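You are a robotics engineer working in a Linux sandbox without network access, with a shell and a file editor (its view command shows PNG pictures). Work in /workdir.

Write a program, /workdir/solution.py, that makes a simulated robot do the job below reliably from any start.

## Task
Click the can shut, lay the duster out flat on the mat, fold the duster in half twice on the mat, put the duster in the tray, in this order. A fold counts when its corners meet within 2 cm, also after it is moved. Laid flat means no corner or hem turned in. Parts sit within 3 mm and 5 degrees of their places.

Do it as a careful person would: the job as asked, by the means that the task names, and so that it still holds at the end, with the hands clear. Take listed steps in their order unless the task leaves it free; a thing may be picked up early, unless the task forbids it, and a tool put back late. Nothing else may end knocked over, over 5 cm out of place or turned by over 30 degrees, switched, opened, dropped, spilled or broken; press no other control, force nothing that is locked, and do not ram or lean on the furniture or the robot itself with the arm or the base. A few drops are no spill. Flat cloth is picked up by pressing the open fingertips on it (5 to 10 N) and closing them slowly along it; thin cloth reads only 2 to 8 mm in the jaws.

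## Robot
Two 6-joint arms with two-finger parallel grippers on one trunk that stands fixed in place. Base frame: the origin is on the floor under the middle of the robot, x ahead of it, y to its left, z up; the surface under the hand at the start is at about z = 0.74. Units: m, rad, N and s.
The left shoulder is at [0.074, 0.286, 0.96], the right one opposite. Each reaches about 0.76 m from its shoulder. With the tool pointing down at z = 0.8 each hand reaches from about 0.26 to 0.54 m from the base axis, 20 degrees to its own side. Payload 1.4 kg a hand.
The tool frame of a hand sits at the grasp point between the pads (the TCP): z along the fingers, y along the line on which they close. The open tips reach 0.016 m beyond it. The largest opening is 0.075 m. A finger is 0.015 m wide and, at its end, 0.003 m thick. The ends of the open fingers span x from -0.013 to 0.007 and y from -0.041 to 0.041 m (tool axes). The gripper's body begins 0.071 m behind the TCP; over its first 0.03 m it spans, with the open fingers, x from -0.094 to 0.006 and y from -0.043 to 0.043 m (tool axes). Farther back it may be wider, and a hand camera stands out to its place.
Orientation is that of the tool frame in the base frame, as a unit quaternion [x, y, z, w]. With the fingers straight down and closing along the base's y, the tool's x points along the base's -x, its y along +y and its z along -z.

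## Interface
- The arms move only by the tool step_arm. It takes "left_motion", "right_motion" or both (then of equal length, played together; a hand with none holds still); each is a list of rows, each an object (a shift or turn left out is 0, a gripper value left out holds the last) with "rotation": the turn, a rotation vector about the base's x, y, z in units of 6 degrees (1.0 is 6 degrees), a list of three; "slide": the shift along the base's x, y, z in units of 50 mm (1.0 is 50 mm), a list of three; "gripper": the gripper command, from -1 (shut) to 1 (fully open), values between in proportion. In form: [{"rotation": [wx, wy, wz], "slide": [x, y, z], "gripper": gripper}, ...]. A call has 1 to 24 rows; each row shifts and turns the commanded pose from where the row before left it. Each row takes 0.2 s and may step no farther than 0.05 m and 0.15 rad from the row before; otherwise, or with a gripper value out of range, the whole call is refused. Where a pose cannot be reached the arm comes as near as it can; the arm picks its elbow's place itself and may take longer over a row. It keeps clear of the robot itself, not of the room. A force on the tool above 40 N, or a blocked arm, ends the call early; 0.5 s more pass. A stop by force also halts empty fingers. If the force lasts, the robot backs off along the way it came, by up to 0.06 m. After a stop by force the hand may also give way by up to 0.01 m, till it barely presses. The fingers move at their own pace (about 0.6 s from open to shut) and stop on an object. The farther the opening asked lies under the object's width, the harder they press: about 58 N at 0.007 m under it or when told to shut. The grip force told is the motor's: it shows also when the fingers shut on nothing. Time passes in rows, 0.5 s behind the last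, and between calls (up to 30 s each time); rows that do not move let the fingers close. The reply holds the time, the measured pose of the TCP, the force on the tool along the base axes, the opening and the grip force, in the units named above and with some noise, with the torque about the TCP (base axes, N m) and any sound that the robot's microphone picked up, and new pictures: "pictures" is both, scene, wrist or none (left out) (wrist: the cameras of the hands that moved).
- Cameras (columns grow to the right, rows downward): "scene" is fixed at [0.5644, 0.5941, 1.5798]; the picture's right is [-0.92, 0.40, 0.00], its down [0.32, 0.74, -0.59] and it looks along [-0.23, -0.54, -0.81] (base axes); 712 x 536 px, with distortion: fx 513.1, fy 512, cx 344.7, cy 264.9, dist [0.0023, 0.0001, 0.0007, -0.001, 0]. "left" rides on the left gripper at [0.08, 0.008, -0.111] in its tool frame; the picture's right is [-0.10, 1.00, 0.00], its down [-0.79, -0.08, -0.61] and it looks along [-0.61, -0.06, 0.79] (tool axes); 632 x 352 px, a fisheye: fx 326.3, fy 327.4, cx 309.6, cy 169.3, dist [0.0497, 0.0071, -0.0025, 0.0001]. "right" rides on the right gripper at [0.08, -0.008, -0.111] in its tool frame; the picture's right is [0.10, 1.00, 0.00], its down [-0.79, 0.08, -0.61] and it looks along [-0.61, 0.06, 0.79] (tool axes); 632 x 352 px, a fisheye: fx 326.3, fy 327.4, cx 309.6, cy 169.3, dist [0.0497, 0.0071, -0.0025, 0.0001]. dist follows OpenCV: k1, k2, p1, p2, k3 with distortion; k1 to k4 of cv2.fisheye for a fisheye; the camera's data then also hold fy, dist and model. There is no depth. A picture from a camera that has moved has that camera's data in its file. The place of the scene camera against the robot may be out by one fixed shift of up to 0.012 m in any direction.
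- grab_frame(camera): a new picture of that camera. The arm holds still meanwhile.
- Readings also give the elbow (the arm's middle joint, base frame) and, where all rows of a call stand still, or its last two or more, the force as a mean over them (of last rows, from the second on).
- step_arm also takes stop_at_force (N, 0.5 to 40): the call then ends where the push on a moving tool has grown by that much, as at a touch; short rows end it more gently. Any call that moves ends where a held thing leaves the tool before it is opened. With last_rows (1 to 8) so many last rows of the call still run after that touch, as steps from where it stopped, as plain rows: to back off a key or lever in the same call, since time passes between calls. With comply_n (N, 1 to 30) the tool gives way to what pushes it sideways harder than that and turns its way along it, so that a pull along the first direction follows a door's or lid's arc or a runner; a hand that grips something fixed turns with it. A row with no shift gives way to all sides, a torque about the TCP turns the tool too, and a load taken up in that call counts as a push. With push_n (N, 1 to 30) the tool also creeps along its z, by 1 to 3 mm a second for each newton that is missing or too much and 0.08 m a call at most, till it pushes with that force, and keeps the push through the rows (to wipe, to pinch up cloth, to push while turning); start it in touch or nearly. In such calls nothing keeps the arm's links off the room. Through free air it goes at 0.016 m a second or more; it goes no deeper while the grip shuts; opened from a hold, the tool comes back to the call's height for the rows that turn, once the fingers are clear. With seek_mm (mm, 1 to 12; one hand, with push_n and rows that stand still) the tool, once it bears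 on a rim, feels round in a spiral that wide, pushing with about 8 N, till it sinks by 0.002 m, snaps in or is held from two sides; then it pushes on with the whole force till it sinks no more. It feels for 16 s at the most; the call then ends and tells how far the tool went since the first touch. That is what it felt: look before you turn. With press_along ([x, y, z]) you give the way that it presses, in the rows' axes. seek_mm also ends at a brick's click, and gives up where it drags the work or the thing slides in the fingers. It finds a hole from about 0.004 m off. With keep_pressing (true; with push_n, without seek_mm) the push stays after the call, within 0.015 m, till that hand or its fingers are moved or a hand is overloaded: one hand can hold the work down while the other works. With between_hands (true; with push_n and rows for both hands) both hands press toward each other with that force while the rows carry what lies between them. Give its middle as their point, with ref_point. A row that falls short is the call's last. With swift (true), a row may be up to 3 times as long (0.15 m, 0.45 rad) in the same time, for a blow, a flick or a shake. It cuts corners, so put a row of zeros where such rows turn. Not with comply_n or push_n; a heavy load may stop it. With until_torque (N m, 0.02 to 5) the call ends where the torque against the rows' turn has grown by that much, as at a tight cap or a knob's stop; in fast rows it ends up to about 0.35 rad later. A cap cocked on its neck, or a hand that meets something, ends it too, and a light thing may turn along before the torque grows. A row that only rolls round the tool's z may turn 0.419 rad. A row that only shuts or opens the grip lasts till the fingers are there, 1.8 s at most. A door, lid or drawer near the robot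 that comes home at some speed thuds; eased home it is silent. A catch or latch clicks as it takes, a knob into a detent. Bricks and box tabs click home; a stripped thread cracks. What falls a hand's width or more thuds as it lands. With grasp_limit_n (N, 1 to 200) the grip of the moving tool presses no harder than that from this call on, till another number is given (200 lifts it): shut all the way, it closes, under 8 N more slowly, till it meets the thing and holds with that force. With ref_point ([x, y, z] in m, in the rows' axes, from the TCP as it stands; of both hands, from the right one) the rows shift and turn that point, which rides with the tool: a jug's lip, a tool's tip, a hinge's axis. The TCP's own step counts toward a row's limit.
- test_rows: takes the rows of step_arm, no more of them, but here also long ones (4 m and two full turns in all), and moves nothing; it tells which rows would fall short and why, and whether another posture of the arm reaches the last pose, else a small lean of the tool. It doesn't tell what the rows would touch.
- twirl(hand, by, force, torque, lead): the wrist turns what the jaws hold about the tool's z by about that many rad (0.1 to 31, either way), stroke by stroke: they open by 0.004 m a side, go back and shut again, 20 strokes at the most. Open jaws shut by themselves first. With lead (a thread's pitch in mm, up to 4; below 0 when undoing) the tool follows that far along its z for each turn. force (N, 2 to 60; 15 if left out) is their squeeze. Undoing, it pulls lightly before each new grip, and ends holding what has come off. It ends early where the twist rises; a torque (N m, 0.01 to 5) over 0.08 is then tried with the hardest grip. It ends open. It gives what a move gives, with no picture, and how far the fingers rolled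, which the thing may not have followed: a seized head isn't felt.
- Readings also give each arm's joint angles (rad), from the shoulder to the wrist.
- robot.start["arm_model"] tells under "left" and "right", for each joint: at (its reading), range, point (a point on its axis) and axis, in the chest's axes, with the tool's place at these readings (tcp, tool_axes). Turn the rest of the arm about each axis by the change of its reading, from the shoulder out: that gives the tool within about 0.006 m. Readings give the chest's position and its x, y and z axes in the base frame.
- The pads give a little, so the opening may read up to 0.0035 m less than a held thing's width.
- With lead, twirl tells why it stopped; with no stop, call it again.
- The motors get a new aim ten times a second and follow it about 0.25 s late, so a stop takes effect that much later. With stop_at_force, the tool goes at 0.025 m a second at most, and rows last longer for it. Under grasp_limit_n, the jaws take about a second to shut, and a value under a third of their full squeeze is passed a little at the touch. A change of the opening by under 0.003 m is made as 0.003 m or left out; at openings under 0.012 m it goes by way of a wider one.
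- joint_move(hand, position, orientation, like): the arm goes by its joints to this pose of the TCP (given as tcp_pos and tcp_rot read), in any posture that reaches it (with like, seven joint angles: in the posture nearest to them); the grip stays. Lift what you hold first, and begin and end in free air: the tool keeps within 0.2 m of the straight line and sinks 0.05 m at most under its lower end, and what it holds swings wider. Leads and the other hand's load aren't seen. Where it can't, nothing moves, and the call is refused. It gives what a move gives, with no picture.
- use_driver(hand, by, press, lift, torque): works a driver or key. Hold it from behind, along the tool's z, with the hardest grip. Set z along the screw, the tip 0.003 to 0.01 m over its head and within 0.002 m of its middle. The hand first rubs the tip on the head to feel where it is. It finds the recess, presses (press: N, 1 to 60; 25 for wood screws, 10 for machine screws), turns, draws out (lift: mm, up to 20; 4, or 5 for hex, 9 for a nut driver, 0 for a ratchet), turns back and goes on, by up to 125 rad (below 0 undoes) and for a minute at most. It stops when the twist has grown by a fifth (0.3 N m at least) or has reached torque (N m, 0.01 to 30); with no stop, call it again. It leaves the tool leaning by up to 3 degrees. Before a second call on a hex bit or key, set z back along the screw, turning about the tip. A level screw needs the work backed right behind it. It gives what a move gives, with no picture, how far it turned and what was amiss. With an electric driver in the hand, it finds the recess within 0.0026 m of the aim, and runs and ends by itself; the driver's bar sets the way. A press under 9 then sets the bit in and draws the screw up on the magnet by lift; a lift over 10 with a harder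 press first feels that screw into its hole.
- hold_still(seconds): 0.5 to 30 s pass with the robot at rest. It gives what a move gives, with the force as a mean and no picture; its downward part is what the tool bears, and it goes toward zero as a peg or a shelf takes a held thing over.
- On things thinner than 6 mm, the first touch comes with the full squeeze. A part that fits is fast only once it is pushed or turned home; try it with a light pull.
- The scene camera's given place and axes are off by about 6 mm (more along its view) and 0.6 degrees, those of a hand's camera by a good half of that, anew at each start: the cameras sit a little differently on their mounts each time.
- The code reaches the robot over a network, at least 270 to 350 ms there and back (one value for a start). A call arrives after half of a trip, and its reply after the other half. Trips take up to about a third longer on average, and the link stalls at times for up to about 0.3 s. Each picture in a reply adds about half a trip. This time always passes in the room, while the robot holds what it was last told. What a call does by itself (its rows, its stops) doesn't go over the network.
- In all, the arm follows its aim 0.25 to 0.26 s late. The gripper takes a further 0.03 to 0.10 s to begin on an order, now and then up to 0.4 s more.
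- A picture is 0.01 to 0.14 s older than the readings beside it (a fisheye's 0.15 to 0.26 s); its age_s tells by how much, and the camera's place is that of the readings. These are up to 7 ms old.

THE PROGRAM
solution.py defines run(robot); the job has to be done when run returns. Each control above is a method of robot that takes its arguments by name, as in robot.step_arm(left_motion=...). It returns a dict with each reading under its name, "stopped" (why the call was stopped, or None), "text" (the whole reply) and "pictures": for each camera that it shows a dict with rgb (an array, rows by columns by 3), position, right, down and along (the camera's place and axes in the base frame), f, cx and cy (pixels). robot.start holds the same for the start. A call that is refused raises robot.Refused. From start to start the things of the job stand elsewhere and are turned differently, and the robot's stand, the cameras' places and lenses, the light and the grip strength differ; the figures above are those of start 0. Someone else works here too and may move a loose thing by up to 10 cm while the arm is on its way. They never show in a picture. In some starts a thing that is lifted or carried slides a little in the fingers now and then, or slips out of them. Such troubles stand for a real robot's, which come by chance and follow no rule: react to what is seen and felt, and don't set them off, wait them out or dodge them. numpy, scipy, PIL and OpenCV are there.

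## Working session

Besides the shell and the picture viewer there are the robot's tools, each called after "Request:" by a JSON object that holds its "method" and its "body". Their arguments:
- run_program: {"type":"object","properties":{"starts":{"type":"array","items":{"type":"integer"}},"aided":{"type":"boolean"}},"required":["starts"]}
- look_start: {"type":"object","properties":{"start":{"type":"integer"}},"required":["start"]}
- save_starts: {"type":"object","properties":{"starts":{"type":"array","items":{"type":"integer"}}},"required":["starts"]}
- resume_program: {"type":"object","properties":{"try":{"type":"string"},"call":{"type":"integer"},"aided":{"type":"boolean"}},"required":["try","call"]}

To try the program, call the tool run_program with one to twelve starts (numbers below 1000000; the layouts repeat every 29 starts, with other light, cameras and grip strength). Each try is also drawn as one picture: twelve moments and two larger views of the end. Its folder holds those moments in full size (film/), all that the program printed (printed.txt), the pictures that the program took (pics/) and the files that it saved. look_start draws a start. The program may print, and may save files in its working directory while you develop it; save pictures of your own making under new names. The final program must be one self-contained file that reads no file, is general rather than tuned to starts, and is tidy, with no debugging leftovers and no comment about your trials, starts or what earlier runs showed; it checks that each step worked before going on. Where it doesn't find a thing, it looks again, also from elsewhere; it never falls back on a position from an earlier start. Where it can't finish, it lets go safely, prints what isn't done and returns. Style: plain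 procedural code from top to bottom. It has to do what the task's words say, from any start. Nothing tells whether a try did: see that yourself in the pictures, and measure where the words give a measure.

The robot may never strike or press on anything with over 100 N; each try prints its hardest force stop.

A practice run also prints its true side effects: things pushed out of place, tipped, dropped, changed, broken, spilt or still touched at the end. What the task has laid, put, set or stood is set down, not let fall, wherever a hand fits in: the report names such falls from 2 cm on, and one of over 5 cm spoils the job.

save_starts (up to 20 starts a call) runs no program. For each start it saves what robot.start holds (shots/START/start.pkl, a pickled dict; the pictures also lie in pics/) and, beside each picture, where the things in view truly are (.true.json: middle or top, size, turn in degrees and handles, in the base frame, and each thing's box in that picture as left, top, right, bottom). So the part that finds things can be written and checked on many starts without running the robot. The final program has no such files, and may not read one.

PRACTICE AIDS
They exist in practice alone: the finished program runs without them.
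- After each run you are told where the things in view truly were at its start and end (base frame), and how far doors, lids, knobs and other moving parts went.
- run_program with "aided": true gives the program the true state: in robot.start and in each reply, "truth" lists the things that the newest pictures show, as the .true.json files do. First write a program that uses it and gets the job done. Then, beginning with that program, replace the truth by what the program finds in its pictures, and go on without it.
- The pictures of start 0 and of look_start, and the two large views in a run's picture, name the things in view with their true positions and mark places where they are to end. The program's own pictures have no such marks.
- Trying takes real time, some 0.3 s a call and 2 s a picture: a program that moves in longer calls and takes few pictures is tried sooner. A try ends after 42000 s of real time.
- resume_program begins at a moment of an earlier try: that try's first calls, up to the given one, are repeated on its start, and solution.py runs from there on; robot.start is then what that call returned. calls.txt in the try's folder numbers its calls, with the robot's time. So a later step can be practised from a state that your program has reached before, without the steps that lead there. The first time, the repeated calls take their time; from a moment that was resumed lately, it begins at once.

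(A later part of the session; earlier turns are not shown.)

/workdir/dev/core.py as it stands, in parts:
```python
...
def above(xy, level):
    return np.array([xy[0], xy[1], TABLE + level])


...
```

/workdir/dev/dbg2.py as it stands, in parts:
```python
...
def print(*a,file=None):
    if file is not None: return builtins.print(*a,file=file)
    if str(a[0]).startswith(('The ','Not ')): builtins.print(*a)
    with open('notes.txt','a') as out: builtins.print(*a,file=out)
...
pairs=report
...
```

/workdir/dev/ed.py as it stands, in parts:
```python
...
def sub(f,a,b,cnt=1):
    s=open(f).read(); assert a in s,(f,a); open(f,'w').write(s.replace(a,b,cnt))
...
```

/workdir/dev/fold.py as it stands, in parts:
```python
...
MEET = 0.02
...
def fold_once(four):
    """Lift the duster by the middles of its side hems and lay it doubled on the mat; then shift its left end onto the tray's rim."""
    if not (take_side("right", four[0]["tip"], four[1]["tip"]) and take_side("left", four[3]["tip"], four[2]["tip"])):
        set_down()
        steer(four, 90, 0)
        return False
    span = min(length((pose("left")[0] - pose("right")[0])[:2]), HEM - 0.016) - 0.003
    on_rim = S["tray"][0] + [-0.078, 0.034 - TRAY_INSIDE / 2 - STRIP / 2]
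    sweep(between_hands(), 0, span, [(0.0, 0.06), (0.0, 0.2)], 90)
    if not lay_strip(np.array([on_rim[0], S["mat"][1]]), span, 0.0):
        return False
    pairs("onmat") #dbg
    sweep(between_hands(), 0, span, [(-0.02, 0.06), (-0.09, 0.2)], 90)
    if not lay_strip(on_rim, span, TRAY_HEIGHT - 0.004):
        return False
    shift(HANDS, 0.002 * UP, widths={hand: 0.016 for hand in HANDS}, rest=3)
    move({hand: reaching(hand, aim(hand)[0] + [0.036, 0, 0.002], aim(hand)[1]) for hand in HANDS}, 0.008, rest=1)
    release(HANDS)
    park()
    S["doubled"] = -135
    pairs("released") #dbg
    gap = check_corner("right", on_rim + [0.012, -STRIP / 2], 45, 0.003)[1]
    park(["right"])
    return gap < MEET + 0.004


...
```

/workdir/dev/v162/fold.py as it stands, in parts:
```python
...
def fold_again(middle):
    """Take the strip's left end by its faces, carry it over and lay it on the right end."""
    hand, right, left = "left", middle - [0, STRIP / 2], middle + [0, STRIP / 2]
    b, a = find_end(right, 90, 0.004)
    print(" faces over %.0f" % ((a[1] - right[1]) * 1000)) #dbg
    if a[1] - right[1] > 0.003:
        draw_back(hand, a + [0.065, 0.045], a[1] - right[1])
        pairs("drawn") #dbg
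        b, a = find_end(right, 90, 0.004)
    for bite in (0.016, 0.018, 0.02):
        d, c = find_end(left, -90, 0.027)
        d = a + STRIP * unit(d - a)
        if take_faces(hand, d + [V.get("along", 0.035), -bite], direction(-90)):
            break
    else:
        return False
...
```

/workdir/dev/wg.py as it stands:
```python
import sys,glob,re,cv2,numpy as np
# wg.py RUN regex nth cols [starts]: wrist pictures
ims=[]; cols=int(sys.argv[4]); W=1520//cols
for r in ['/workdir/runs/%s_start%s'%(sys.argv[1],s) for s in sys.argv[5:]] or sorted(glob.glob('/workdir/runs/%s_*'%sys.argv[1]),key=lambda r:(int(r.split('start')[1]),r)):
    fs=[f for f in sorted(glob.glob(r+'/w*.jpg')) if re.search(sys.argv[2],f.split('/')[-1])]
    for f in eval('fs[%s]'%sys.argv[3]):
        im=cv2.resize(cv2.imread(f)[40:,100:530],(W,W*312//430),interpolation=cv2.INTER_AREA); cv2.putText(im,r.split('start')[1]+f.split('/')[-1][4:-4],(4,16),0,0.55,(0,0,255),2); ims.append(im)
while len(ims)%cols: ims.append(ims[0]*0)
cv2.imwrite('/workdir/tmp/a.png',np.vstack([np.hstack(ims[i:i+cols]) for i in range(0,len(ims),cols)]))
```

Request:
{"method": "run_program", "body": {"starts": [300,301,302,303,304,305,306,307,308,309,310,311]}}

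```text
start 300: the program crashed; ended at 397 s after 174 calls; force stops 0; side effects: none; picture: runs/180_start300/film.png
truly, at the start (base frame, m): wax can middle [0.336, -0.135, 0.759], turned 102.0 degrees; wax can lid middle [0.3, -0.307, 0.746], turned -125.0 degrees; duster middle [0.487, -0.166, 0.758], its own corners [[0.424, -0.162, 0.741], [0.414, -0.243, 0.75], [0.514, -0.113, 0.742], [0.447, -0.08, 0.741]], 25% lying open; mat top [0.41, 0.055, 0.74], turned -90.0 degrees; tray top [0.367, 0.279, 0.744], turned -93.0 degrees; crayon middle [0.321, -0.411, 0.748], turned -20.0 degrees; tray middle [0.367, 0.279, 0.755], turned -93.0 degrees
truly, at the end (base frame, m): wax can middle [0.34, -0.165, 0.759], turned 103.0 degrees; wax can lid middle [0.34, -0.165, 0.777], turned -93.0 degrees; duster middle [0.378, 0.145, 0.749], its own corners [[0.3, 0.285, 0.771], [0.306, -0.002, 0.741], [0.318, -0.005, 0.741], [0.308, 0.284, 0.763]], 49% lying open; mat top [0.41, 0.055, 0.74], turned -90.0 degrees; tray top [0.379, 0.37, 0.744], turned -91.0 degrees; crayon middle [0.321, -0.411, 0.748], turned -20.0 degrees; tray middle [0.379, 0.37, 0.755], turned -91.0 degrees; blue shorts middle [0.425, -0.675, 0.766], its own corners (two of the hem, then the upper outer ends) [[0.453, -0.598, 0.741], [0.461, -0.775, 0.741], [0.42, -0.664, 0.761], [0.45, -0.655, 0.768]], the middle of its top edge [0.465, -0.604, 0.765], 21% lying open
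Traceback (most recent call last):
  File "solution.py", line 1959, in run
    do_job()
    ~~~~~~^^
  File "solution.py", line 1946, in do_job
    fold_and_stow()
    ~~~~~~~~~~~~~^^
  File "solution.py", line 1918, in fold_and_stow
    if not fold_again():
           ~~~~~~~~~~^^
  File "solution.py", line 1793, in fold_again
    c = pairs("drawn"); print(" faces L", np.round((c[2:] - above(rim, 0))[:, 1:] * 1000).astype(int).tolist()) #dbg
                                                    ~^^^^
TypeError: 'NoneType' object is not subscriptable

start 301: the program crashed; ended at 543 s after 240 calls; force stops 0; side effects: none; picture: runs/180_start301/film.png
truly, at the start (base frame, m): wax can middle [0.387, -0.15, 0.759], turned 86.0 degrees; wax can lid middle [0.495, -0.271, 0.746], turned -38.0 degrees; duster middle [0.513, -0.088, 0.757], its own corners [[0.421, -0.098, 0.741], [0.456, -0.155, 0.756], [0.541, -0.003, 0.741], [0.478, -0.008, 0.741]], 22% lying open; mat top [0.46, 0.105, 0.74], turned -90.0 degrees; tray top [0.502, 0.306, 0.744], turned -107.0 degrees; crayon middle [0.371, -0.361, 0.748], turned -20.0 degrees; blue shorts middle [0.475, -0.625, 0.766], its own corners (two of the hem, then the upper outer ends) [[0.503, -0.548, 0.741], [0.511, -0.725, 0.741], [0.47, -0.614, 0.761], [0.5, -0.605, 0.768]], the middle of its top edge [0.515, -0.554, 0.765], 21% lying open; tray middle [0.502, 0.306, 0.755], turned -107.0 degrees
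truly, at the end (base frame, m): wax can middle [0.387, -0.15, 0.759], turned 86.0 degrees; wax can lid middle [0.387, -0.15, 0.777], turned -16.0 degrees; duster middle [0.406, 0.19, 0.749], its own corners [[0.329, 0.323, 0.776], [0.326, 0.322, 0.781], [0.345, 0.04, 0.745], [0.351, 0.04, 0.741]], 50% lying open; mat top [0.46, 0.105, 0.74], turned -90.0 degrees; tray top [0.402, 0.421, 0.744], turned -90.0 degrees; crayon middle [0.371, -0.361, 0.748], turned -20.0 degrees; tray middle [0.402, 0.421, 0.755], turned -90.0 degrees; blue shorts middle [0.475, -0.625, 0.766], its own corners (two of the hem, then the upper outer ends) [[0.503, -0.548, 0.741], [0.511, -0.725, 0.741], [0.47, -0.614, 0.761], [0.5, -0.605, 0.768]], the middle of its top edge [0.515, -0.554, 0.765], 21% lying open
Traceback (most recent call last):
  File "solution.py", line 1959, in run
    do_job()
    ~~~~~~^^
  File "solution.py", line 1946, in do_job
    fold_and_stow()
    ~~~~~~~~~~~~~^^
  File "solution.py", line 1918, in fold_and_stow
    if not fold_again():
           ~~~~~~~~~~^^
  File "solution.py", line 1793, in fold_again
    c = pairs("drawn"); print(" faces L", np.round((c[2:] - above(rim, 0))[:, 1:] * 1000).astype(int).tolist()) #dbg
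                                                    ~^^^^
TypeError: 'NoneType' object is not subscriptable

start 302: the program crashed; ended at 416 s after 168 calls; force stops 0; side effects: none; picture: runs/180_start302/film.png
truly, at the start (base frame, m): wax can middle [0.394, -0.357, 0.759], turned -124.0 degrees; wax can lid middle [0.324, -0.249, 0.746], turned -170.0 degrees; duster middle [0.512, -0.221, 0.758], its own corners [[0.452, -0.207, 0.741], [0.44, -0.294, 0.755], [0.557, -0.184, 0.743], [0.491, -0.111, 0.744]], 25% lying open; mat top [0.46, 0.005, 0.74], turned -90.0 degrees; tray top [0.453, 0.266, 0.744], turned -116.0 degrees; crayon middle [0.372, -0.461, 0.748], turned -20.0 degrees; tray middle [0.453, 0.266, 0.755], turned -116.0 degrees; blue shorts middle [0.475, -0.725, 0.766], its own corners (two of the hem, then the upper outer ends) [[0.503, -0.648, 0.741], [0.511, -0.825, 0.741], [0.471, -0.714, 0.761], [0.5, -0.704, 0.768]], the middle of its top edge [0.516, -0.653, 0.765], 21% lying open
truly, at the end (base frame, m): wax can middle [0.393, -0.356, 0.759], turned -124.0 degrees; wax can lid middle [0.393, -0.356, 0.777], turned 176.0 degrees; duster middle [0.386, 0.091, 0.748], its own corners [[0.302, 0.227, 0.776], [0.325, -0.06, 0.744], [0.332, -0.059, 0.743], [0.311, 0.227, 0.778]], 50% lying open; mat top [0.46, 0.005, 0.74], turned -90.0 degrees; tray top [0.385, 0.322, 0.744], turned -90.0 degrees; crayon middle [0.372, -0.461, 0.748], turned -20.0 degrees; tray middle [0.385, 0.322, 0.755], turned -90.0 degrees
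Traceback (most recent call last):
  File "solution.py", line 1959, in run
    do_job()
    ~~~~~~^^
  File "solution.py", line 1946, in do_job
    fold_and_stow()
    ~~~~~~~~~~~~~^^
  File "solution.py", line 1918, in fold_and_stow
    if not fold_again():
           ~~~~~~~~~~^^
  File "solution.py", line 1793, in fold_again
    c = pairs("drawn"); print(" faces L", np.round((c[2:] - above(rim, 0))[:, 1:] * 1000).astype(int).tolist()) #dbg
                                                    ~^^^^
TypeError: 'NoneType' object is not subscriptable

start 303: the program crashed; ended at 593 s after 253 calls; force stops 0; side effects: none; picture: runs/180_start303/film.png
truly, at the start (base frame, m): wax can middle [0.354, -0.148, 0.759], turned -106.0 degrees; wax can lid middle [0.325, -0.293, 0.746], turned -52.0 degrees; duster middle [0.471, -0.238, 0.759], its own corners [[0.422, -0.215, 0.741], [0.381, -0.291, 0.749], [0.518, -0.222, 0.741], [0.518, -0.137, 0.743]], 24% lying open; mat top [0.41, 0.055, 0.74], turned -90.0 degrees; tray top [0.463, 0.308, 0.744], turned -73.0 degrees; crayon middle [0.321, -0.411, 0.748], turned -20.0 degrees; tray middle [0.463, 0.308, 0.755], turned -73.0 degrees
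truly, at the end (base frame, m): wax can middle [0.34, -0.165, 0.759], turned -109.0 degrees; wax can lid middle [0.34, -0.165, 0.777], turned -36.0 degrees; duster middle [0.38, 0.132, 0.748], its own corners [[0.307, 0.268, 0.784], [0.316, -0.014, 0.741], [0.349, -0.018, 0.741], [0.308, 0.267, 0.771]], 49% lying open; mat top [0.41, 0.055, 0.74], turned -90.0 degrees; tray top [0.384, 0.367, 0.744], turned -89.0 degrees; crayon middle [0.321, -0.411, 0.748], turned -20.0 degrees; tray middle [0.384, 0.367, 0.755], turned -89.0 degrees; blue shorts middle [0.425, -0.675, 0.766], its own corners (two of the hem, then the upper outer ends) [[0.453, -0.598, 0.741], [0.461, -0.775, 0.741], [0.42, -0.664, 0.761], [0.45, -0.655, 0.768]], the middle of its top edge [0.465, -0.604, 0.765], 21% lying open
Traceback (most recent call last):
  File "solution.py", line 1959, in run
    do_job()
    ~~~~~~^^
  File "solution.py", line 1946, in do_job
    fold_and_stow()
    ~~~~~~~~~~~~~^^
  File "solution.py", line 1918, in fold_and_stow
    if not fold_again():
           ~~~~~~~~~~^^
  File "solution.py", line 1793, in fold_again
    c = pairs("drawn"); print(" faces L", np.round((c[2:] - above(rim, 0))[:, 1:] * 1000).astype(int).tolist()) #dbg
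                                                    ~^^^^
TypeError: 'NoneType' object is not subscriptable

start 304: the program crashed; ended at 489 s after 205 calls; force stops 0; side effects: none; picture: runs/180_start304/film.png
truly, at the start (base frame, m): wax can middle [0.288, -0.114, 0.759], turned -30.0 degrees; wax can lid middle [0.381, -0.11, 0.746], turned -24.0 degrees; duster middle [0.557, -0.148, 0.761], its own corners [[0.466, -0.124, 0.741], [0.483, -0.217, 0.752], [0.633, -0.094, 0.741], [0.585, -0.048, 0.758]], 22% lying open; mat top [0.46, 0.105, 0.74], turned -90.0 degrees; tray top [0.396, 0.301, 0.744], turned -91.0 degrees; crayon middle [0.371, -0.361, 0.748], turned -20.0 degrees; tray middle [0.396, 0.301, 0.755], turned -91.0 degrees
truly, at the end (base frame, m): wax can middle [0.289, -0.115, 0.759], turned -30.0 degrees; wax can lid middle [0.289, -0.115, 0.777], turned -31.0 degrees; duster middle [0.374, 0.189, 0.748], its own corners [[0.303, 0.317, 0.791], [0.303, 0.05, 0.756], [0.309, 0.042, 0.741], [0.308, 0.321, 0.782]], 48% lying open; mat top [0.46, 0.105, 0.74], turned -90.0 degrees; tray top [0.381, 0.421, 0.744], turned -89.0 degrees; crayon middle [0.371, -0.361, 0.748], turned -20.0 degrees; tray middle [0.381, 0.421, 0.755], turned -89.0 degrees; blue shorts middle [0.475, -0.625, 0.766], its own corners (two of the hem, then the upper outer ends) [[0.503, -0.548, 0.741], [0.511, -0.725, 0.741], [0.47, -0.614, 0.761], [0.5, -0.605, 0.768]], the middle of its top edge [0.515, -0.554, 0.765], 21% lying open
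Traceback (most recent call last):
  File "solution.py", line 1959, in run
    do_job()
    ~~~~~~^^
  File "solution.py", line 1946, in do_job
    fold_and_stow()
    ~~~~~~~~~~~~~^^
  File "solution.py", line 1918, in fold_and_stow
    if not fold_again():
           ~~~~~~~~~~^^
  File "solution.py", line 1793, in fold_again
    c = pairs("drawn"); print(" faces L", np.round((c[2:] - above(rim, 0))[:, 1:] * 1000).astype(int).tolist()) #dbg
                                                    ~^^^^
TypeError: 'NoneType' object is not subscriptable

start 305: the program crashed; ended at 391 s after 175 calls; force stops 0; side effects: none; picture: runs/180_start305/film.png
truly, at the start (base frame, m): wax can middle [0.212, -0.103, 0.759], turned 34.0 degrees; wax can lid middle [0.344, -0.216, 0.746], turned -109.0 degrees; duster middle [0.517, -0.18, 0.759], its own corners [[0.463, -0.181, 0.741], [0.438, -0.257, 0.751], [0.563, -0.149, 0.741], [0.533, -0.083, 0.746]], 25% lying open; mat top [0.41, 0.105, 0.74], turned -90.0 degrees; tray top [0.363, 0.381, 0.744], turned -71.0 degrees; crayon middle [0.321, -0.361, 0.748], turned -20.0 degrees; tray middle [0.363, 0.381, 0.755], turned -71.0 degrees
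truly, at the end (base frame, m): wax can middle [0.214, -0.118, 0.759], turned 34.0 degrees; wax can lid middle [0.214, -0.118, 0.777], turned -87.0 degrees; duster middle [0.38, 0.191, 0.748], its own corners [[0.306, 0.294, 0.782], [0.316, 0.044, 0.746], [0.322, 0.042, 0.743], [0.306, 0.315, 0.779]], 48% lying open; mat top [0.41, 0.105, 0.74], turned -90.0 degrees; tray top [0.384, 0.424, 0.744], turned -90.0 degrees; crayon middle [0.321, -0.361, 0.748], turned -20.0 degrees; blue shorts middle [0.425, -0.625, 0.766], its own corners (two of the hem, then the upper outer ends) [[0.453, -0.548, 0.741], [0.461, -0.725, 0.741], [0.42, -0.614, 0.761], [0.45, -0.605, 0.768]], the middle of its top edge [0.465, -0.554, 0.765], 21% lying open; tray middle [0.384, 0.424, 0.755], turned -90.0 degrees
Traceback (most recent call last):
  File "solution.py", line 1959, in run
    do_job()
    ~~~~~~^^
  File "solution.py", line 1946, in do_job
    fold_and_stow()
    ~~~~~~~~~~~~~^^
  File "solution.py", line 1918, in fold_and_stow
    if not fold_again():
           ~~~~~~~~~~^^
  File "solution.py", line 1793, in fold_again
    c = pairs("drawn"); print(" faces L", np.round((c[2:] - above(rim, 0))[:, 1:] * 1000).astype(int).tolist()) #dbg
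                                                    ~^^^^
TypeError: 'NoneType' object is not subscriptable

start 306: the program crashed; ended at 485 s after 211 calls; force stops 0; side effects: none; picture: runs/180_start306/film.png
truly, at the start (base frame, m): wax can middle [0.38, -0.133, 0.759], turned 4.0 degrees; wax can lid middle [0.343, -0.285, 0.746], turned 61.0 degrees; duster middle [0.525, -0.232, 0.756], its own corners [[0.46, -0.195, 0.741], [0.428, -0.286, 0.751], [0.578, -0.216, 0.741], [0.534, -0.131, 0.741]], 29% lying open; mat top [0.46, 0.055, 0.74], turned -90.0 degrees; tray top [0.555, 0.282, 0.744], turned -115.0 degrees; crayon middle [0.371, -0.411, 0.748], turned -20.0 degrees; tray middle [0.555, 0.282, 0.755], turned -115.0 degrees
truly, at the end (base frame, m): wax can middle [0.383, -0.165, 0.759], turned 5.0 degrees; wax can lid middle [0.383, -0.165, 0.777], turned 71.0 degrees; duster middle [0.401, 0.135, 0.745], its own corners [[0.321, 0.258, 0.776], [0.346, -0.014, 0.748], [0.347, -0.019, 0.741], [0.323, 0.259, 0.767]], 46% lying open; mat top [0.46, 0.055, 0.74], turned -90.0 degrees; tray top [0.394, 0.372, 0.744], turned -90.0 degrees; crayon middle [0.371, -0.411, 0.748], turned -20.0 degrees; tray middle [0.394, 0.372, 0.755], turned -90.0 degrees; blue shorts middle [0.475, -0.675, 0.766], its own corners (two of the hem, then the upper outer ends) [[0.503, -0.598, 0.741], [0.511, -0.775, 0.741], [0.47, -0.664, 0.761], [0.5, -0.655, 0.768]], the middle of its top edge [0.515, -0.604, 0.765], 21% lying open
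Traceback (most recent call last):
  File "solution.py", line 1959, in run
    do_job()
    ~~~~~~^^
  File "solution.py", line 1946, in do_job
    fold_and_stow()
    ~~~~~~~~~~~~~^^
  File "solution.py", line 1918, in fold_and_stow
    if not fold_again():
           ~~~~~~~~~~^^
  File "solution.py", line 1793, in fold_again
    c = pairs("drawn"); print(" faces L", np.round((c[2:] - above(rim, 0))[:, 1:] * 1000).astype(int).tolist()) #dbg
                                                    ~^^^^
TypeError: 'NoneType' object is not subscriptable

start 307: the program crashed; ended at 540 s after 230 calls; force stops 0; side effects: none; picture: runs/180_start307/film.png
truly, at the start (base frame, m): wax can middle [0.312, -0.273, 0.759], turned 80.0 degrees; wax can lid middle [0.384, -0.114, 0.746], turned -31.0 degrees; duster middle [0.521, -0.217, 0.758], its own corners [[0.472, -0.187, 0.741], [0.432, -0.268, 0.751], [0.586, -0.185, 0.741], [0.559, -0.109, 0.742]], 24% lying open; mat top [0.46, 0.105, 0.74], turned -90.0 degrees; tray top [0.554, 0.325, 0.744], turned -73.0 degrees; crayon middle [0.371, -0.361, 0.748], turned -20.0 degrees
truly, at the end (base frame, m): wax can middle [0.305, -0.28, 0.759], turned 83.0 degrees; wax can lid middle [0.305, -0.28, 0.777], turned -65.0 degrees; duster middle [0.387, 0.181, 0.747], its own corners [[0.311, 0.307, 0.784], [0.313, 0.038, 0.746], [0.332, 0.029, 0.745], [0.316, 0.303, 0.769]], 48% lying open; mat top [0.46, 0.105, 0.74], turned -90.0 degrees; tray top [0.392, 0.416, 0.744], turned -90.0 degrees; crayon middle [0.371, -0.361, 0.748], turned -20.0 degrees; tray middle [0.392, 0.416, 0.755], turned -90.0 degrees; blue shorts middle [0.475, -0.625, 0.766], its own corners (two of the hem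, then the upper outer ends) [[0.503, -0.548, 0.741], [0.511, -0.725, 0.741], [0.47, -0.614, 0.761], [0.5, -0.605, 0.768]], the middle of its top edge [0.515, -0.554, 0.765], 21% lying open
Traceback (most recent call last):
  File "solution.py", line 1959, in run
    do_job()
    ~~~~~~^^
  File "solution.py", line 1946, in do_job
    fold_and_stow()
    ~~~~~~~~~~~~~^^
  File "solution.py", line 1918, in fold_and_stow
    if not fold_again():
           ~~~~~~~~~~^^
  File "solution.py", line 1793, in fold_again
    c = pairs("drawn"); print(" faces L", np.round((c[2:] - above(rim, 0))[:, 1:] * 1000).astype(int).tolist()) #dbg
                                                    ~^^^^
TypeError: 'NoneType' object is not subscriptable

start 308: the program crashed; ended at 426 s after 175 calls; force stops 0; side effects: none; picture: runs/180_start308/film.png
truly, at the start (base frame, m): wax can middle [0.321, -0.09, 0.759], turned -125.0 degrees; wax can lid middle [0.351, -0.262, 0.746], turned 149.0 degrees; duster middle [0.534, -0.19, 0.759], its own corners [[0.48, -0.156, 0.741], [0.449, -0.239, 0.766], [0.582, -0.161, 0.752], [0.584, -0.096, 0.757]], 22% lying open; mat top [0.46, 0.105, 0.74], turned -90.0 degrees; tray top [0.508, 0.289, 0.744], turned -100.0 degrees; crayon middle [0.371, -0.361, 0.748], turned -20.0 degrees; tray middle [0.508, 0.289, 0.755], turned -100.0 degrees
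truly, at the end (base frame, m): wax can middle [0.324, -0.116, 0.759], turned -125.0 degrees; wax can lid middle [0.324, -0.116, 0.777], turned -178.0 degrees; duster middle [0.401, 0.188, 0.748], its own corners [[0.339, 0.039, 0.742], [0.334, 0.043, 0.743], [0.322, 0.315, 0.782], [0.33, 0.322, 0.777]], 50% lying open; mat top [0.46, 0.105, 0.74], turned -90.0 degrees; tray top [0.399, 0.42, 0.744], turned -89.0 degrees; crayon middle [0.371, -0.361, 0.748], turned -20.0 degrees; tray middle [0.399, 0.42, 0.755], turned -89.0 degrees; blue shorts middle [0.475, -0.625, 0.766], its own corners (two of the hem, then the upper outer ends) [[0.503, -0.548, 0.741], [0.511, -0.725, 0.741], [0.47, -0.614, 0.761], [0.5, -0.605, 0.768]], the middle of its top edge [0.515, -0.554, 0.765], 21% lying open
Traceback (most recent call last):
  File "solution.py", line 1959, in run
    do_job()
    ~~~~~~^^
  File "solution.py", line 1946, in do_job
    fold_and_stow()
    ~~~~~~~~~~~~~^^
  File "solution.py", line 1918, in fold_and_stow
    if not fold_again():
           ~~~~~~~~~~^^
  File "solution.py", line 1793, in fold_again
    c = pairs("drawn"); print(" faces L", np.round((c[2:] - above(rim, 0))[:, 1:] * 1000).astype(int).tolist()) #dbg
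                                                    ~^^^^
TypeError: 'NoneType' object is not subscriptable

start 309: the program crashed; ended at 441 s after 195 calls; force stops 0; side effects: none; picture: runs/180_start309/film.png
truly, at the start (base frame, m): wax can middle [0.321, -0.241, 0.759], turned -106.0 degrees; wax can lid middle [0.329, -0.331, 0.746], turned -148.0 degrees; duster middle [0.474, -0.296, 0.761], its own corners [[0.412, -0.23, 0.741], [0.376, -0.315, 0.75], [0.533, -0.272, 0.742], [0.533, -0.213, 0.755]], 24% lying open; mat top [0.41, 0.005, 0.74], turned -90.0 degrees; tray top [0.494, 0.267, 0.744], turned -84.0 degrees; crayon middle [0.321, -0.461, 0.748], turned -20.0 degrees; tray middle [0.494, 0.267, 0.755], turned -84.0 degrees
truly, at the end (base frame, m): wax can middle [0.321, -0.241, 0.759], turned -106.0 degrees; wax can lid middle [0.321, -0.241, 0.777], turned -140.0 degrees; duster middle [0.4, 0.088, 0.748], its own corners [[0.321, 0.219, 0.786], [0.33, -0.057, 0.745], [0.341, -0.063, 0.743], [0.325, 0.22, 0.778]], 49% lying open; mat top [0.41, 0.005, 0.74], turned -90.0 degrees; tray top [0.396, 0.319, 0.744], turned -90.0 degrees; crayon middle [0.321, -0.461, 0.748], turned -20.0 degrees; tray middle [0.396, 0.319, 0.755], turned -90.0 degrees; blue shorts middle [0.425, -0.725, 0.766], its own corners (two of the hem, then the upper outer ends) [[0.453, -0.648, 0.741], [0.461, -0.825, 0.741], [0.42, -0.714, 0.761], [0.45, -0.705, 0.768]], the middle of its top edge [0.465, -0.654, 0.765], 21% lying open
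Traceback (most recent call last):
  File "solution.py", line 1959, in run
    do_job()
    ~~~~~~^^
  File "solution.py", line 1946, in do_job
    fold_and_stow()
    ~~~~~~~~~~~~~^^
  File "solution.py", line 1918, in fold_and_stow
    if not fold_again():
           ~~~~~~~~~~^^
  File "solution.py", line 1793, in fold_again
    c = pairs("drawn"); print(" faces L", np.round((c[2:] - above(rim, 0))[:, 1:] * 1000).astype(int).tolist()) #dbg
                                                    ~^^^^
TypeError: 'NoneType' object is not subscriptable

start 310: the program crashed; ended at 1229 s after 529 calls; force stops 0; side effects: none; picture: runs/180_start310/film.png
truly, at the start (base frame, m): wax can middle [0.355, -0.06, 0.759], turned 106.0 degrees; wax can lid middle [0.39, -0.178, 0.746], turned -72.0 degrees; duster middle [0.555, -0.017, 0.762], its own corners [[0.512, 0.039, 0.741], [0.462, -0.021, 0.759], [0.62, -0.007, 0.741], [0.636, 0.04, 0.749]], 24% lying open; mat top [0.46, 0.205, 0.74], turned -90.0 degrees; tray top [0.506, 0.413, 0.744], turned -95.0 degrees; crayon middle [0.371, -0.261, 0.748], turned -20.0 degrees; tray middle [0.506, 0.413, 0.755], turned -95.0 degrees
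truly, at the end (base frame, m): wax can middle [0.356, -0.06, 0.759], turned 106.0 degrees; wax can lid middle [0.356, -0.06, 0.777], turned -46.0 degrees; duster middle [0.406, 0.297, 0.75], its own corners [[0.331, 0.427, 0.767], [0.326, 0.435, 0.776], [0.339, 0.146, 0.743], [0.35, 0.153, 0.741]], 49% lying open; mat top [0.46, 0.205, 0.74], turned -90.0 degrees; tray top [0.403, 0.523, 0.744], turned -91.0 degrees; crayon middle [0.371, -0.261, 0.748], turned -20.0 degrees; blue shorts middle [0.475, -0.525, 0.766], its own corners (two of the hem, then the upper outer ends) [[0.503, -0.448, 0.741], [0.511, -0.625, 0.741], [0.47, -0.514, 0.761], [0.5, -0.505, 0.768]], the middle of its top edge [0.515, -0.454, 0.765], 21% lying open; tray middle [0.403, 0.523, 0.755], turned -91.0 degrees
Traceback (most recent call last):
  File "solution.py", line 1959, in run
    do_job()
    ~~~~~~^^
  File "solution.py", line 1946, in do_job
    fold_and_stow()
    ~~~~~~~~~~~~~^^
  File "solution.py", line 1918, in fold_and_stow
    if not fold_again():
           ~~~~~~~~~~^^
  File "solution.py", line 1793, in fold_again
    c = pairs("drawn"); print(" faces L", np.round((c[2:] - above(rim, 0))[:, 1:] * 1000).astype(int).tolist()) #dbg
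                                                    ~^^^^
TypeError: 'NoneType' object is not subscriptable

start 311: the program crashed; ended at 740 s after 305 calls; force stops 0; side effects: none; picture: runs/180_start311/film.png
truly, at the start (base frame, m): wax can middle [0.376, -0.226, 0.759], turned 168.0 degrees; wax can lid middle [0.322, -0.085, 0.746], turned -122.0 degrees; duster middle [0.544, -0.151, 0.762], its own corners [[0.505, -0.119, 0.741], [0.457, -0.181, 0.756], [0.578, -0.111, 0.757], [0.607, -0.052, 0.745]], 21% lying open; mat top [0.41, 0.155, 0.74], turned -90.0 degrees; tray top [0.441, 0.404, 0.744], turned -129.0 degrees; crayon middle [0.322, -0.311, 0.748], turned -20.0 degrees; tray middle [0.441, 0.404, 0.755], turned -129.0 degrees
truly, at the end (base frame, m): wax can middle [0.376, -0.226, 0.759], turned 168.0 degrees; wax can lid middle [0.376, -0.226, 0.777], turned -160.0 degrees; duster middle [0.396, 0.243, 0.747], its own corners [[0.318, 0.375, 0.78], [0.338, 0.092, 0.741], [0.338, 0.095, 0.743], [0.314, 0.373, 0.779]], 50% lying open; mat top [0.41, 0.155, 0.74], turned -90.0 degrees; tray top [0.391, 0.473, 0.744], turned -91.0 degrees; crayon middle [0.322, -0.311, 0.748], turned -20.0 degrees; blue shorts middle [0.425, -0.575, 0.766], its own corners (two of the hem, then the upper outer ends) [[0.453, -0.498, 0.741], [0.461, -0.675, 0.741], [0.421, -0.564, 0.761], [0.45, -0.554, 0.768]], the middle of its top edge [0.466, -0.503, 0.765], 21% lying open; tray middle [0.391, 0.473, 0.755], turned -91.0 degrees
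Traceback (most recent call last):
  File "solution.py", line 1959, in run
    do_job()
    ~~~~~~^^
  File "solution.py", line 1946, in do_job
    fold_and_stow()
    ~~~~~~~~~~~~~^^
  File "solution.py", line 1918, in fold_and_stow
    if not fold_again():
           ~~~~~~~~~~^^
  File "solution.py", line 1793, in fold_again
    c = pairs("drawn"); print(" faces L", np.round((c[2:] - above(rim, 0))[:, 1:] * 1000).astype(int).tolist()) #dbg
                                                    ~^^^^
TypeError: 'NoneType' object is not subscriptable
```

```bash
cd /workdir/dev; python3 - <<'E'
exec(open('ed.py').read())
sub('fold.py','''c = pairs("drawn"); print(" faces L", np.round((c[2:] - above(rim, 0))[:, 1:] * 1000).astype(int).tolist()) #dbg''','pairs("drawn") #dbg')
E
grep -nE '= *(pairs|report|truth|side_truth)\(' core.py things.py can.py tray.py see.py cloth.py fold.py main.py | cut -c1-110; for s in $(seq 300 311); do echo $s $(grep -E '^== flat|middle| gap| end |over' ../runs/180_start$s/notes.txt | sed -E 's/got [-0-9]* surplus/s/; s/:[-0-9]*$//; s/middle//; s/\] \[.*/]/' | tr '\n' ';'); done; python3 wg.py 180 once '-1:' 6
```

```text
fold.py:29:        t = side_truth(view, hand, "side", spot, yaw) #dbg
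fold.py:37:            u = side_truth(views(False)[hand], hand, "drawn", pose(hand)[0][:2], yaw); print(" midd
300 == flat True t=283; r s 1; l s 2; gap once 4 e0; end 1 [0.467 0.014]; end 1 [0.315 0.011]; faces over 12/3;
301 == flat True t=421; r s -4; l s -3; gap once 4 e0; end 1 [0.48 0.068]; end 1 [0.328 0.059]; faces over 17/9;
302 == flat True t=300; r s 2; l s -2; gap once 2 e0; end 1 [ 0.482 -0.034]; end 1 [ 0.323 -0.044]; faces over 17/10;
303 == flat True t=478; r s -4; l s 2; gap once 6 e0; end 1 [0.465 0.01 ]; end 1 [0.317 0.008]; faces over 18/3;
304 == flat True t=368; r s 4; l s -1; gap once 14 e0; end 1 [0.453 0.062]; end 1 [0.305 0.061]; faces over 14/1;
305 == flat True t=280; r s 4; l s -2; gap once 5 e0; end 1 [0.46 0.061]; end 1 [0.312 0.055]; faces over 14/5;
306 == flat True t=340; r s -7; l s -3; gap once 6 e0; end 1 [0.479 0.021]; end 1 [ 0.336 -0.005]; faces over 16/26;
307 == flat True t=412; r s 2; l s -1; gap once 21 e0; end 1 [0.469 0.059]; end 2 [0.312 0.069]; faces over 21/-9;
308 == flat True t=311; r s 3; l s -2; gap once 4 e0; end 1 [0.472 0.065]; end 1 [0.321 0.061]; faces over 19/5;
309 == flat True t=326; r s -2; l s -2; gap once 6 e0; end 1 [ 0.477 -0.037]; end 1 [ 0.323 -0.04 ]; faces over 16/3;
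310 == flat True t=710; r s -7; l s -12; l s -15; l s -9; gap once 25 e26;== flat True t=1112; r s -4; l s -7; gap once 2 e158; end 1 [0.482 0.167]; end 1 [0.331 0.161]; faces over 14/6;
311 == flat True t=622; r s -8; l s 0; gap once 5 e0; end 1 [0.486 0.113]; end 1 [0.336 0.106]; faces over 15/7;
```

View /workdir/tmp/a.png

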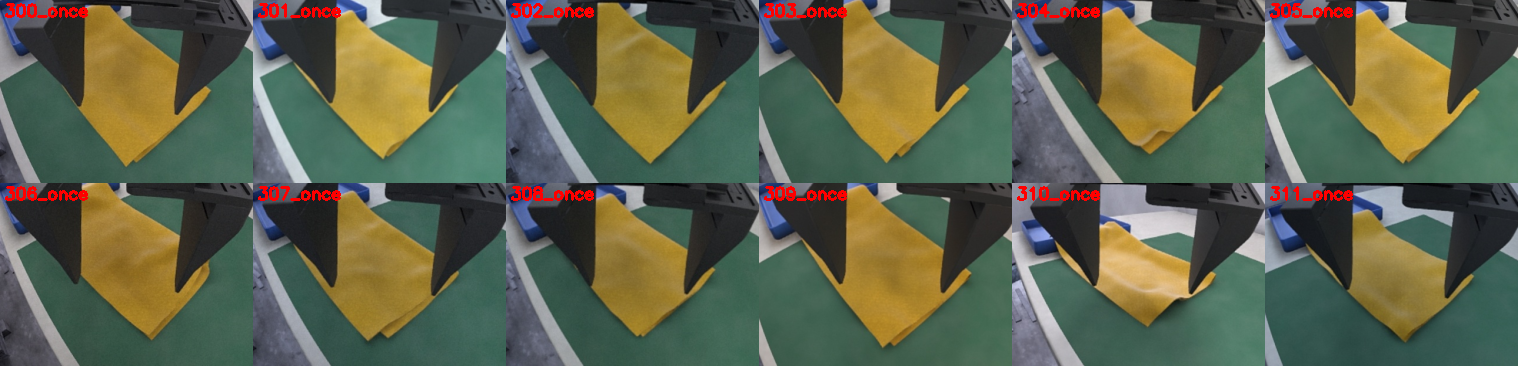

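```bash
cd /workdir/dev; for r in 161 162 163 168 169 180; do python3 rel.py $r > /tmp/rel.txt 2>/dev/null; for d in ../runs/${r}_*; do s=${d##*start}; o=$(awk '/pinch right take_side/{x=$NF} /pinch left take_side/{print x; exit}' $d/notes.txt); o2=$(grep -E 'lay_strip<fold_once' $d/log.txt | head -2 | grep -oE ' r \[.*' | grep -oE 'o[0-9.]+' | tr '\n' ' '); [ -n "$o" ] && echo $r $s $o $o2 $(grep -A1 "^--- $s" /tmp/rel.txt | grep -oE 'mr[^|]*\|ml|mat R [-0-9,]*|\|R [-0-9,]*|drawn [0-9/]* \([-0-9,]*|free [0-9/]* \([-0-9,]*|trayl [0-9/]* \([-0-9,]*' | sed -E 's/[0-9]+\/[0-9]+ \(//; s/\|ml//' | head -7 | tr '\n' ' '); done; done
```

```text
161 176 2.4 o2.4 o2.4 mr-2/-1:-3 mat R -2,10,8 |R -18,15,6
161 177 2.6 o2.6 o2.6 mr1/3:11 mat R -62,23,13 |R -35,21,11
161 178 3.2 o3.2 o3.2 mr-2/-8:-6 mat R -3,1,1 |R -3,0,1
161 179 2.2 o2.2 o2.2 mr-1/-9:-5 mat R -2,5,1 |R -3,4,0 free -3,2,0 trayl 3,-1,1
161 180 1.9 o1.9 o1.6 mr8/-15:-5 mat R 26,-19,6 |R 25,-18,6
161 181 2.1 o2.1 o2.1 mr-0/-5:1 mat R -22,13,0 |R -15,12,0
161 182 2.3 o2.3 o2.3 mr-2/-1:-3 mat R -16,6,10 |R -23,1,23 free -30,-5,12 trayl 1,-2,10
161 183 2.2 o2.2 o2.2 mr-1/-3:2 mat R -6,-2,1 |R 3,-6,1 free 3,-6,0 trayl 6,-5,1
161 184 2.2 o2.2 o2.2 mr-1/1:4 mat R -31,2,4 |R -33,1,4 free -32,-1,3 trayl 1,0,5
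161 186 2.4 o2.4 o2.4 mr-5/-5:-1 mat R -4,-2,2 |R -5,2,1 free -5,1,2
161 187 2.3 o2.3 o2.3 mr-0/-1:-3 mat R -2,5,7 |R -7,6,6
162 188 2.3 o2.3 o2.3 mr-3/4:1 mat R -4,2,1 |R -5,1,0 drawn -5,2,0 free -5,1,0
162 189 2.4 o2.4 o2.4 mr-1/3:4 mat R -6,3,2 |R -4,2,0 drawn -4,2,1 free -3,1,1
162 190 2.3 o2.3 o2.3 mr1/6:4 mat R -4,5,9 |R -2,6,11 drawn -2,6,10 free -2,5,4 trayl 2,3,9
162 191 2.4 o2.4 o2.4 mr1/-8:-3 mat R -11,4,-2 |R -11,3,-1 drawn -10,2,-1
162 193 2.1 o2.1 o2.1 mr1/-1:2 mat R -5,3,7 |R -5,3,7 drawn -4,3,7 free -3,-1,7
162 194 2.1 o2.1 o2.1 mr-2/-5:-5 mat R -17,4,2 |R -5,4,3 drawn -5,4,3 free -4,1,4
163 200 2.3 o2.3 o2.3 mr4/-13:-11 mat R -8,6,6 |R 20,-5,8 drawn 20,-5,7 free 20,-6,7 trayl 22,-3,7
163 201 2.6 o2.6 o2.2 mr0/-1:2 mat R -2,-4,2 |R -6,-4,1 drawn -6,-4,1
163 202 2.2 o2.2 o2.2 mr-2/1:-4 mat R -4,3,0 |R -6,3,-1 drawn -6,2,-1 free -5,2,1 trayl 1,-1,2
163 203 2.1 o2.1 o2.1 mr-2/3:3 mat R -4,3,4 |R -5,3,4 drawn -5,3,4 free -5,2,2 trayl -1,-1,4
163 204 2.3 o2.3 o2.3 mr-3/4:0 mat R -4,3,4 |R -4,4,4 drawn -4,3,4 free -4,2,5 trayl 1,0,5
163 205 2.2 o2.2 o2.2 mr-1/-0:3 mat R -7,6,13 |R -2,2,9 drawn -2,2,10
163 206 2.4 o2.4 o2.4 mr-3/6:6 mat R -4,5,1 |R -4,4,1 drawn -4,4,1
163 207 2.1 o2.1 o2.1 mr2/1:4 mat R -3,1,3 |R -2,2,3 drawn -1,0,3
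163 209 2.1 o2.1 o2.1 mr-2/3:2 mat R -7,7,6 |R -4,6,6 drawn -4,6,6 free -3,4,1 trayl 1,1,4
168 212 2.2 o2.2 o2.2 mr1/-3:3 mat R -19,3,3 |R -12,0,4 drawn -10,-1,5 drawn -10,-1,5 drawn -10,0,5 drawn -10,-1,5
168 213 2.1 o2.1 o2.1 mr-3/1:-3 mat R -3,15,14 |R 2,16,16 drawn 1,15,15 free -2,7,10 trayl 0,-1,6
168 214 2.2 o2.2 o2.2 mr5/10:22 mat R -43,24,-4 |R -37,22,-5
168 215 2.2 o2.2 o2.2 mr-0/-0:2 mat R -8,0,4 |R -8,-1,4 drawn -7,-2,5 drawn -7,-1,4 drawn -7,-1,5 drawn -7,0,4
168 216 2.2 o2.2 o2.2 mr-0/4:4 mat R -7,1,0 |R -4,-2,2 drawn -3,0,2 free -3,-2,2 trayl 0,-3,3
168 217 2.2 o2.2 o2.2 mr3/2:6 mat R -7,0,0 |R -8,1,-1 drawn -8,1,-1 drawn -9,1,-1 drawn -9,1,-1 drawn -8,1,-1
168 218 2.2 o2.2 o2.2 mr0/2:-3 mat R -4,4,3 |R -4,4,2 drawn -4,4,1 drawn -4,4,1 drawn -4,3,1 drawn -4,3,1
168 219 2.2 o2.2 o2.2 mr-1/-5:-2 mat R -4,1,0 |R -2,1,1 drawn -3,1,1 free -4,0,1 trayl 1,-2,1
168 220 2.2 o2.2 o2.2 mr-2/1:3 mat R -6,0,2 |R -11,2,-2 drawn -10,1,-2 drawn -10,1,-2 drawn -11,1,-2 drawn -10,2,-2
168 221 2.1 o2.1 o2.1 mr2/-5:5 mat R -11,1,2 |R -48,-35,6 drawn -49,-36,3 free -45,-46,1 trayl -1,1,6
168 222 2.3 o2.3 o2.3 mr-1/3:6 mat R -3,4,-1 |R -4,5,-3 drawn -4,5,-2 drawn -4,5,-2 drawn -4,5,-2 drawn -4,5,-2
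168 223 2.0 o2.0 o2.0
169 224 2.2 o2.2 o2.2 mr-0/-4:-7 mat R -19,5,6 |R -12,2,5 drawn -12,3,5 free -12,2,3 trayl -11,-3,4
169 225 2.1 o2.1 o2.1 mr-2/-2:0 mat R -5,4,-2 |R -5,4,-3 drawn -4,4,-2 free -3,1,0 trayl -1,-2,1
169 226 1.8 o1.8 o1.8 mr1/-2:-1 mat R 0,4,2 |R 1,3,2 drawn 1,4,3 drawn 0,4,3 free 1,4,3 trayl 3,1,2
169 227 2.2 o2.2 o2.2 mr-1/-5:-1 mat R -7,6,8 |R -4,5,7 drawn -4,5,7 free -4,5,4 trayl -3,-1,5
169 229 2.9 o2.9 o2.9 mr3/-4:-4 mat R -6,4,4 |R -10,1,3 drawn -10,1,3 free -10,0,1
169 230 2.2 o2.4 o2.4 mr3/3:3 mat R -8,0,1 |R -8,-1,1 drawn -8,-1,2 free -9,-2,2 trayl -6,-1,3
169 231 2.2 o2.2 o2.2 mr-0/4:1 mat R -7,0,3 |R -3,0,2 drawn -2,0,2 free -3,-1,2 trayl -1,-2,3
169 232 2.3 o2.3 o2.3 mr-2/1:2 mat R -8,3,4 |R -10,5,4 drawn -11,5,4 free -11,4,3 trayl -5,-3,5
169 233 2.1 o2.1 o2.1 mr1/1:7 mat R -4,6,4 |R -4,8,2 drawn -7,8,3 free -5,6,0 trayl -4,0,2
169 234 2.4 o2.4 o2.4 mr-4/1:-4 mat R -2,-1,11 |R -8,-1,9 drawn -10,0,10 free -13,-2,2
169 235 2.1 o2.1 o2.1 mr6/1:0 mat R -5,0,0 |R -5,1,1 drawn -5,2,1 free -5,2,1 trayl -2,-2,1
180 300 2.2 o2.2 o2.2 mr387/1:772
180 301 2.2 o2.2 o2.2 mr445/-4:881
180 302 2.2 o2.2 o2.2 mr413/2:825
180 303 2.2 o2.2 o2.2 mr395/-4:787
180 304 2.0 o2.0 o2.0 mr427/4:846
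180 305 2.2 o2.2 o2.2 mr387/4:772
180 306 2.5 o2.5 o2.5 mr436/-7:864
180 307 3.2 o2.0 o2.0 mr460/2:920
180 308 2.2 o2.2 o2.2 mr417/3:829
180 309 2.2 o2.2 o2.2 mr396/-2:780
180 310 2.2 o2.2 o2.2 mr414/-7:827
180 311 2.2 o2.2 o2.2 mr420/-8:835
```

```bash
cd /workdir/dev; python3 - <<'E'
exec(open('ed.py').read())
sub('fold.py','return gap < MEET + 0.004','return gap < MEET')
E
./m2.sh; sed -n '/^def fold_again/,$p' fold.py | grep '#dbg' | cut -c1-150; grep '#dbg' main.py; grep -n '#dbg' fold.py | sed -n '6,14p' | cut -c1-150
```

```text
dups ['play', 'look']
undefined run {'refusal'}
        print(" faces over %.0f/%.0f" % (over * 1000, (b[1] - a[1]) * 1000)) #dbg
            pairs("drawn") #dbg
    film(hand, "coming"); pairs("coming") #dbg
    film(hand, "free"); pairs("free") #dbg
        print(" side U%.2f" % area_of(border), sides); report(" truly t=%.0f" % S["reply"]["time"]) #dbg
    print("square? %.3f" % area_of(border), np.array(cv2.minAreaRect(border.astype(np.float32))[1]) if len(border) else [0]); pairs(" truly") #dbg
    film(hand, "r%.1f" % np.degrees(pose(hand)[1][2, 1])); trace = ["slid %.0f" % (length(middle - pose(hand)[0][:2]) * 1000)] #dbg
            trace.append("STOP") #dbg
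    print(" scoop", *trace, "o %.1f" % (opening(hand) * 1000)); film(hand, "o%.1f" % (opening(hand) * 1000)) #dbg
    pairs("scooped") #dbg
    pairs("rim") #dbg
    mark("flat %s" % bool(four)) #dbg
    mark("once") #dbg
        mark("twice") #dbg
            mark("stowed") #dbg
    mark("can") #dbg
        mark("tray") #dbg
    pairs("home") #dbg
    setup() #dbg
90:    pairs("released") #dbg
105:        print(" end", len(tips), ends[-1], ends[-1] - near) #dbg
106:    film("left", "end") #dbg
134:    film(hand, "astride") #dbg
139:        print(" faces o %.1f" % (opening(hand) * 1000)); film(hand, "shut") #dbg
141:    print(" faces MISS o %.1f" % (opening(hand) * 1000)) #dbg
167:    print(" faces behind %.2f/%.2f" % (colour(log, "yellow").mean(), seen.mean())); film(hand, "lift"); pairs("lifted") #dbg
182:        print(" faces over %.0f/%.0f" % (over * 1000, (b[1] - a[1]) * 1000)) #dbg
186:            pairs("drawn") #dbg
```

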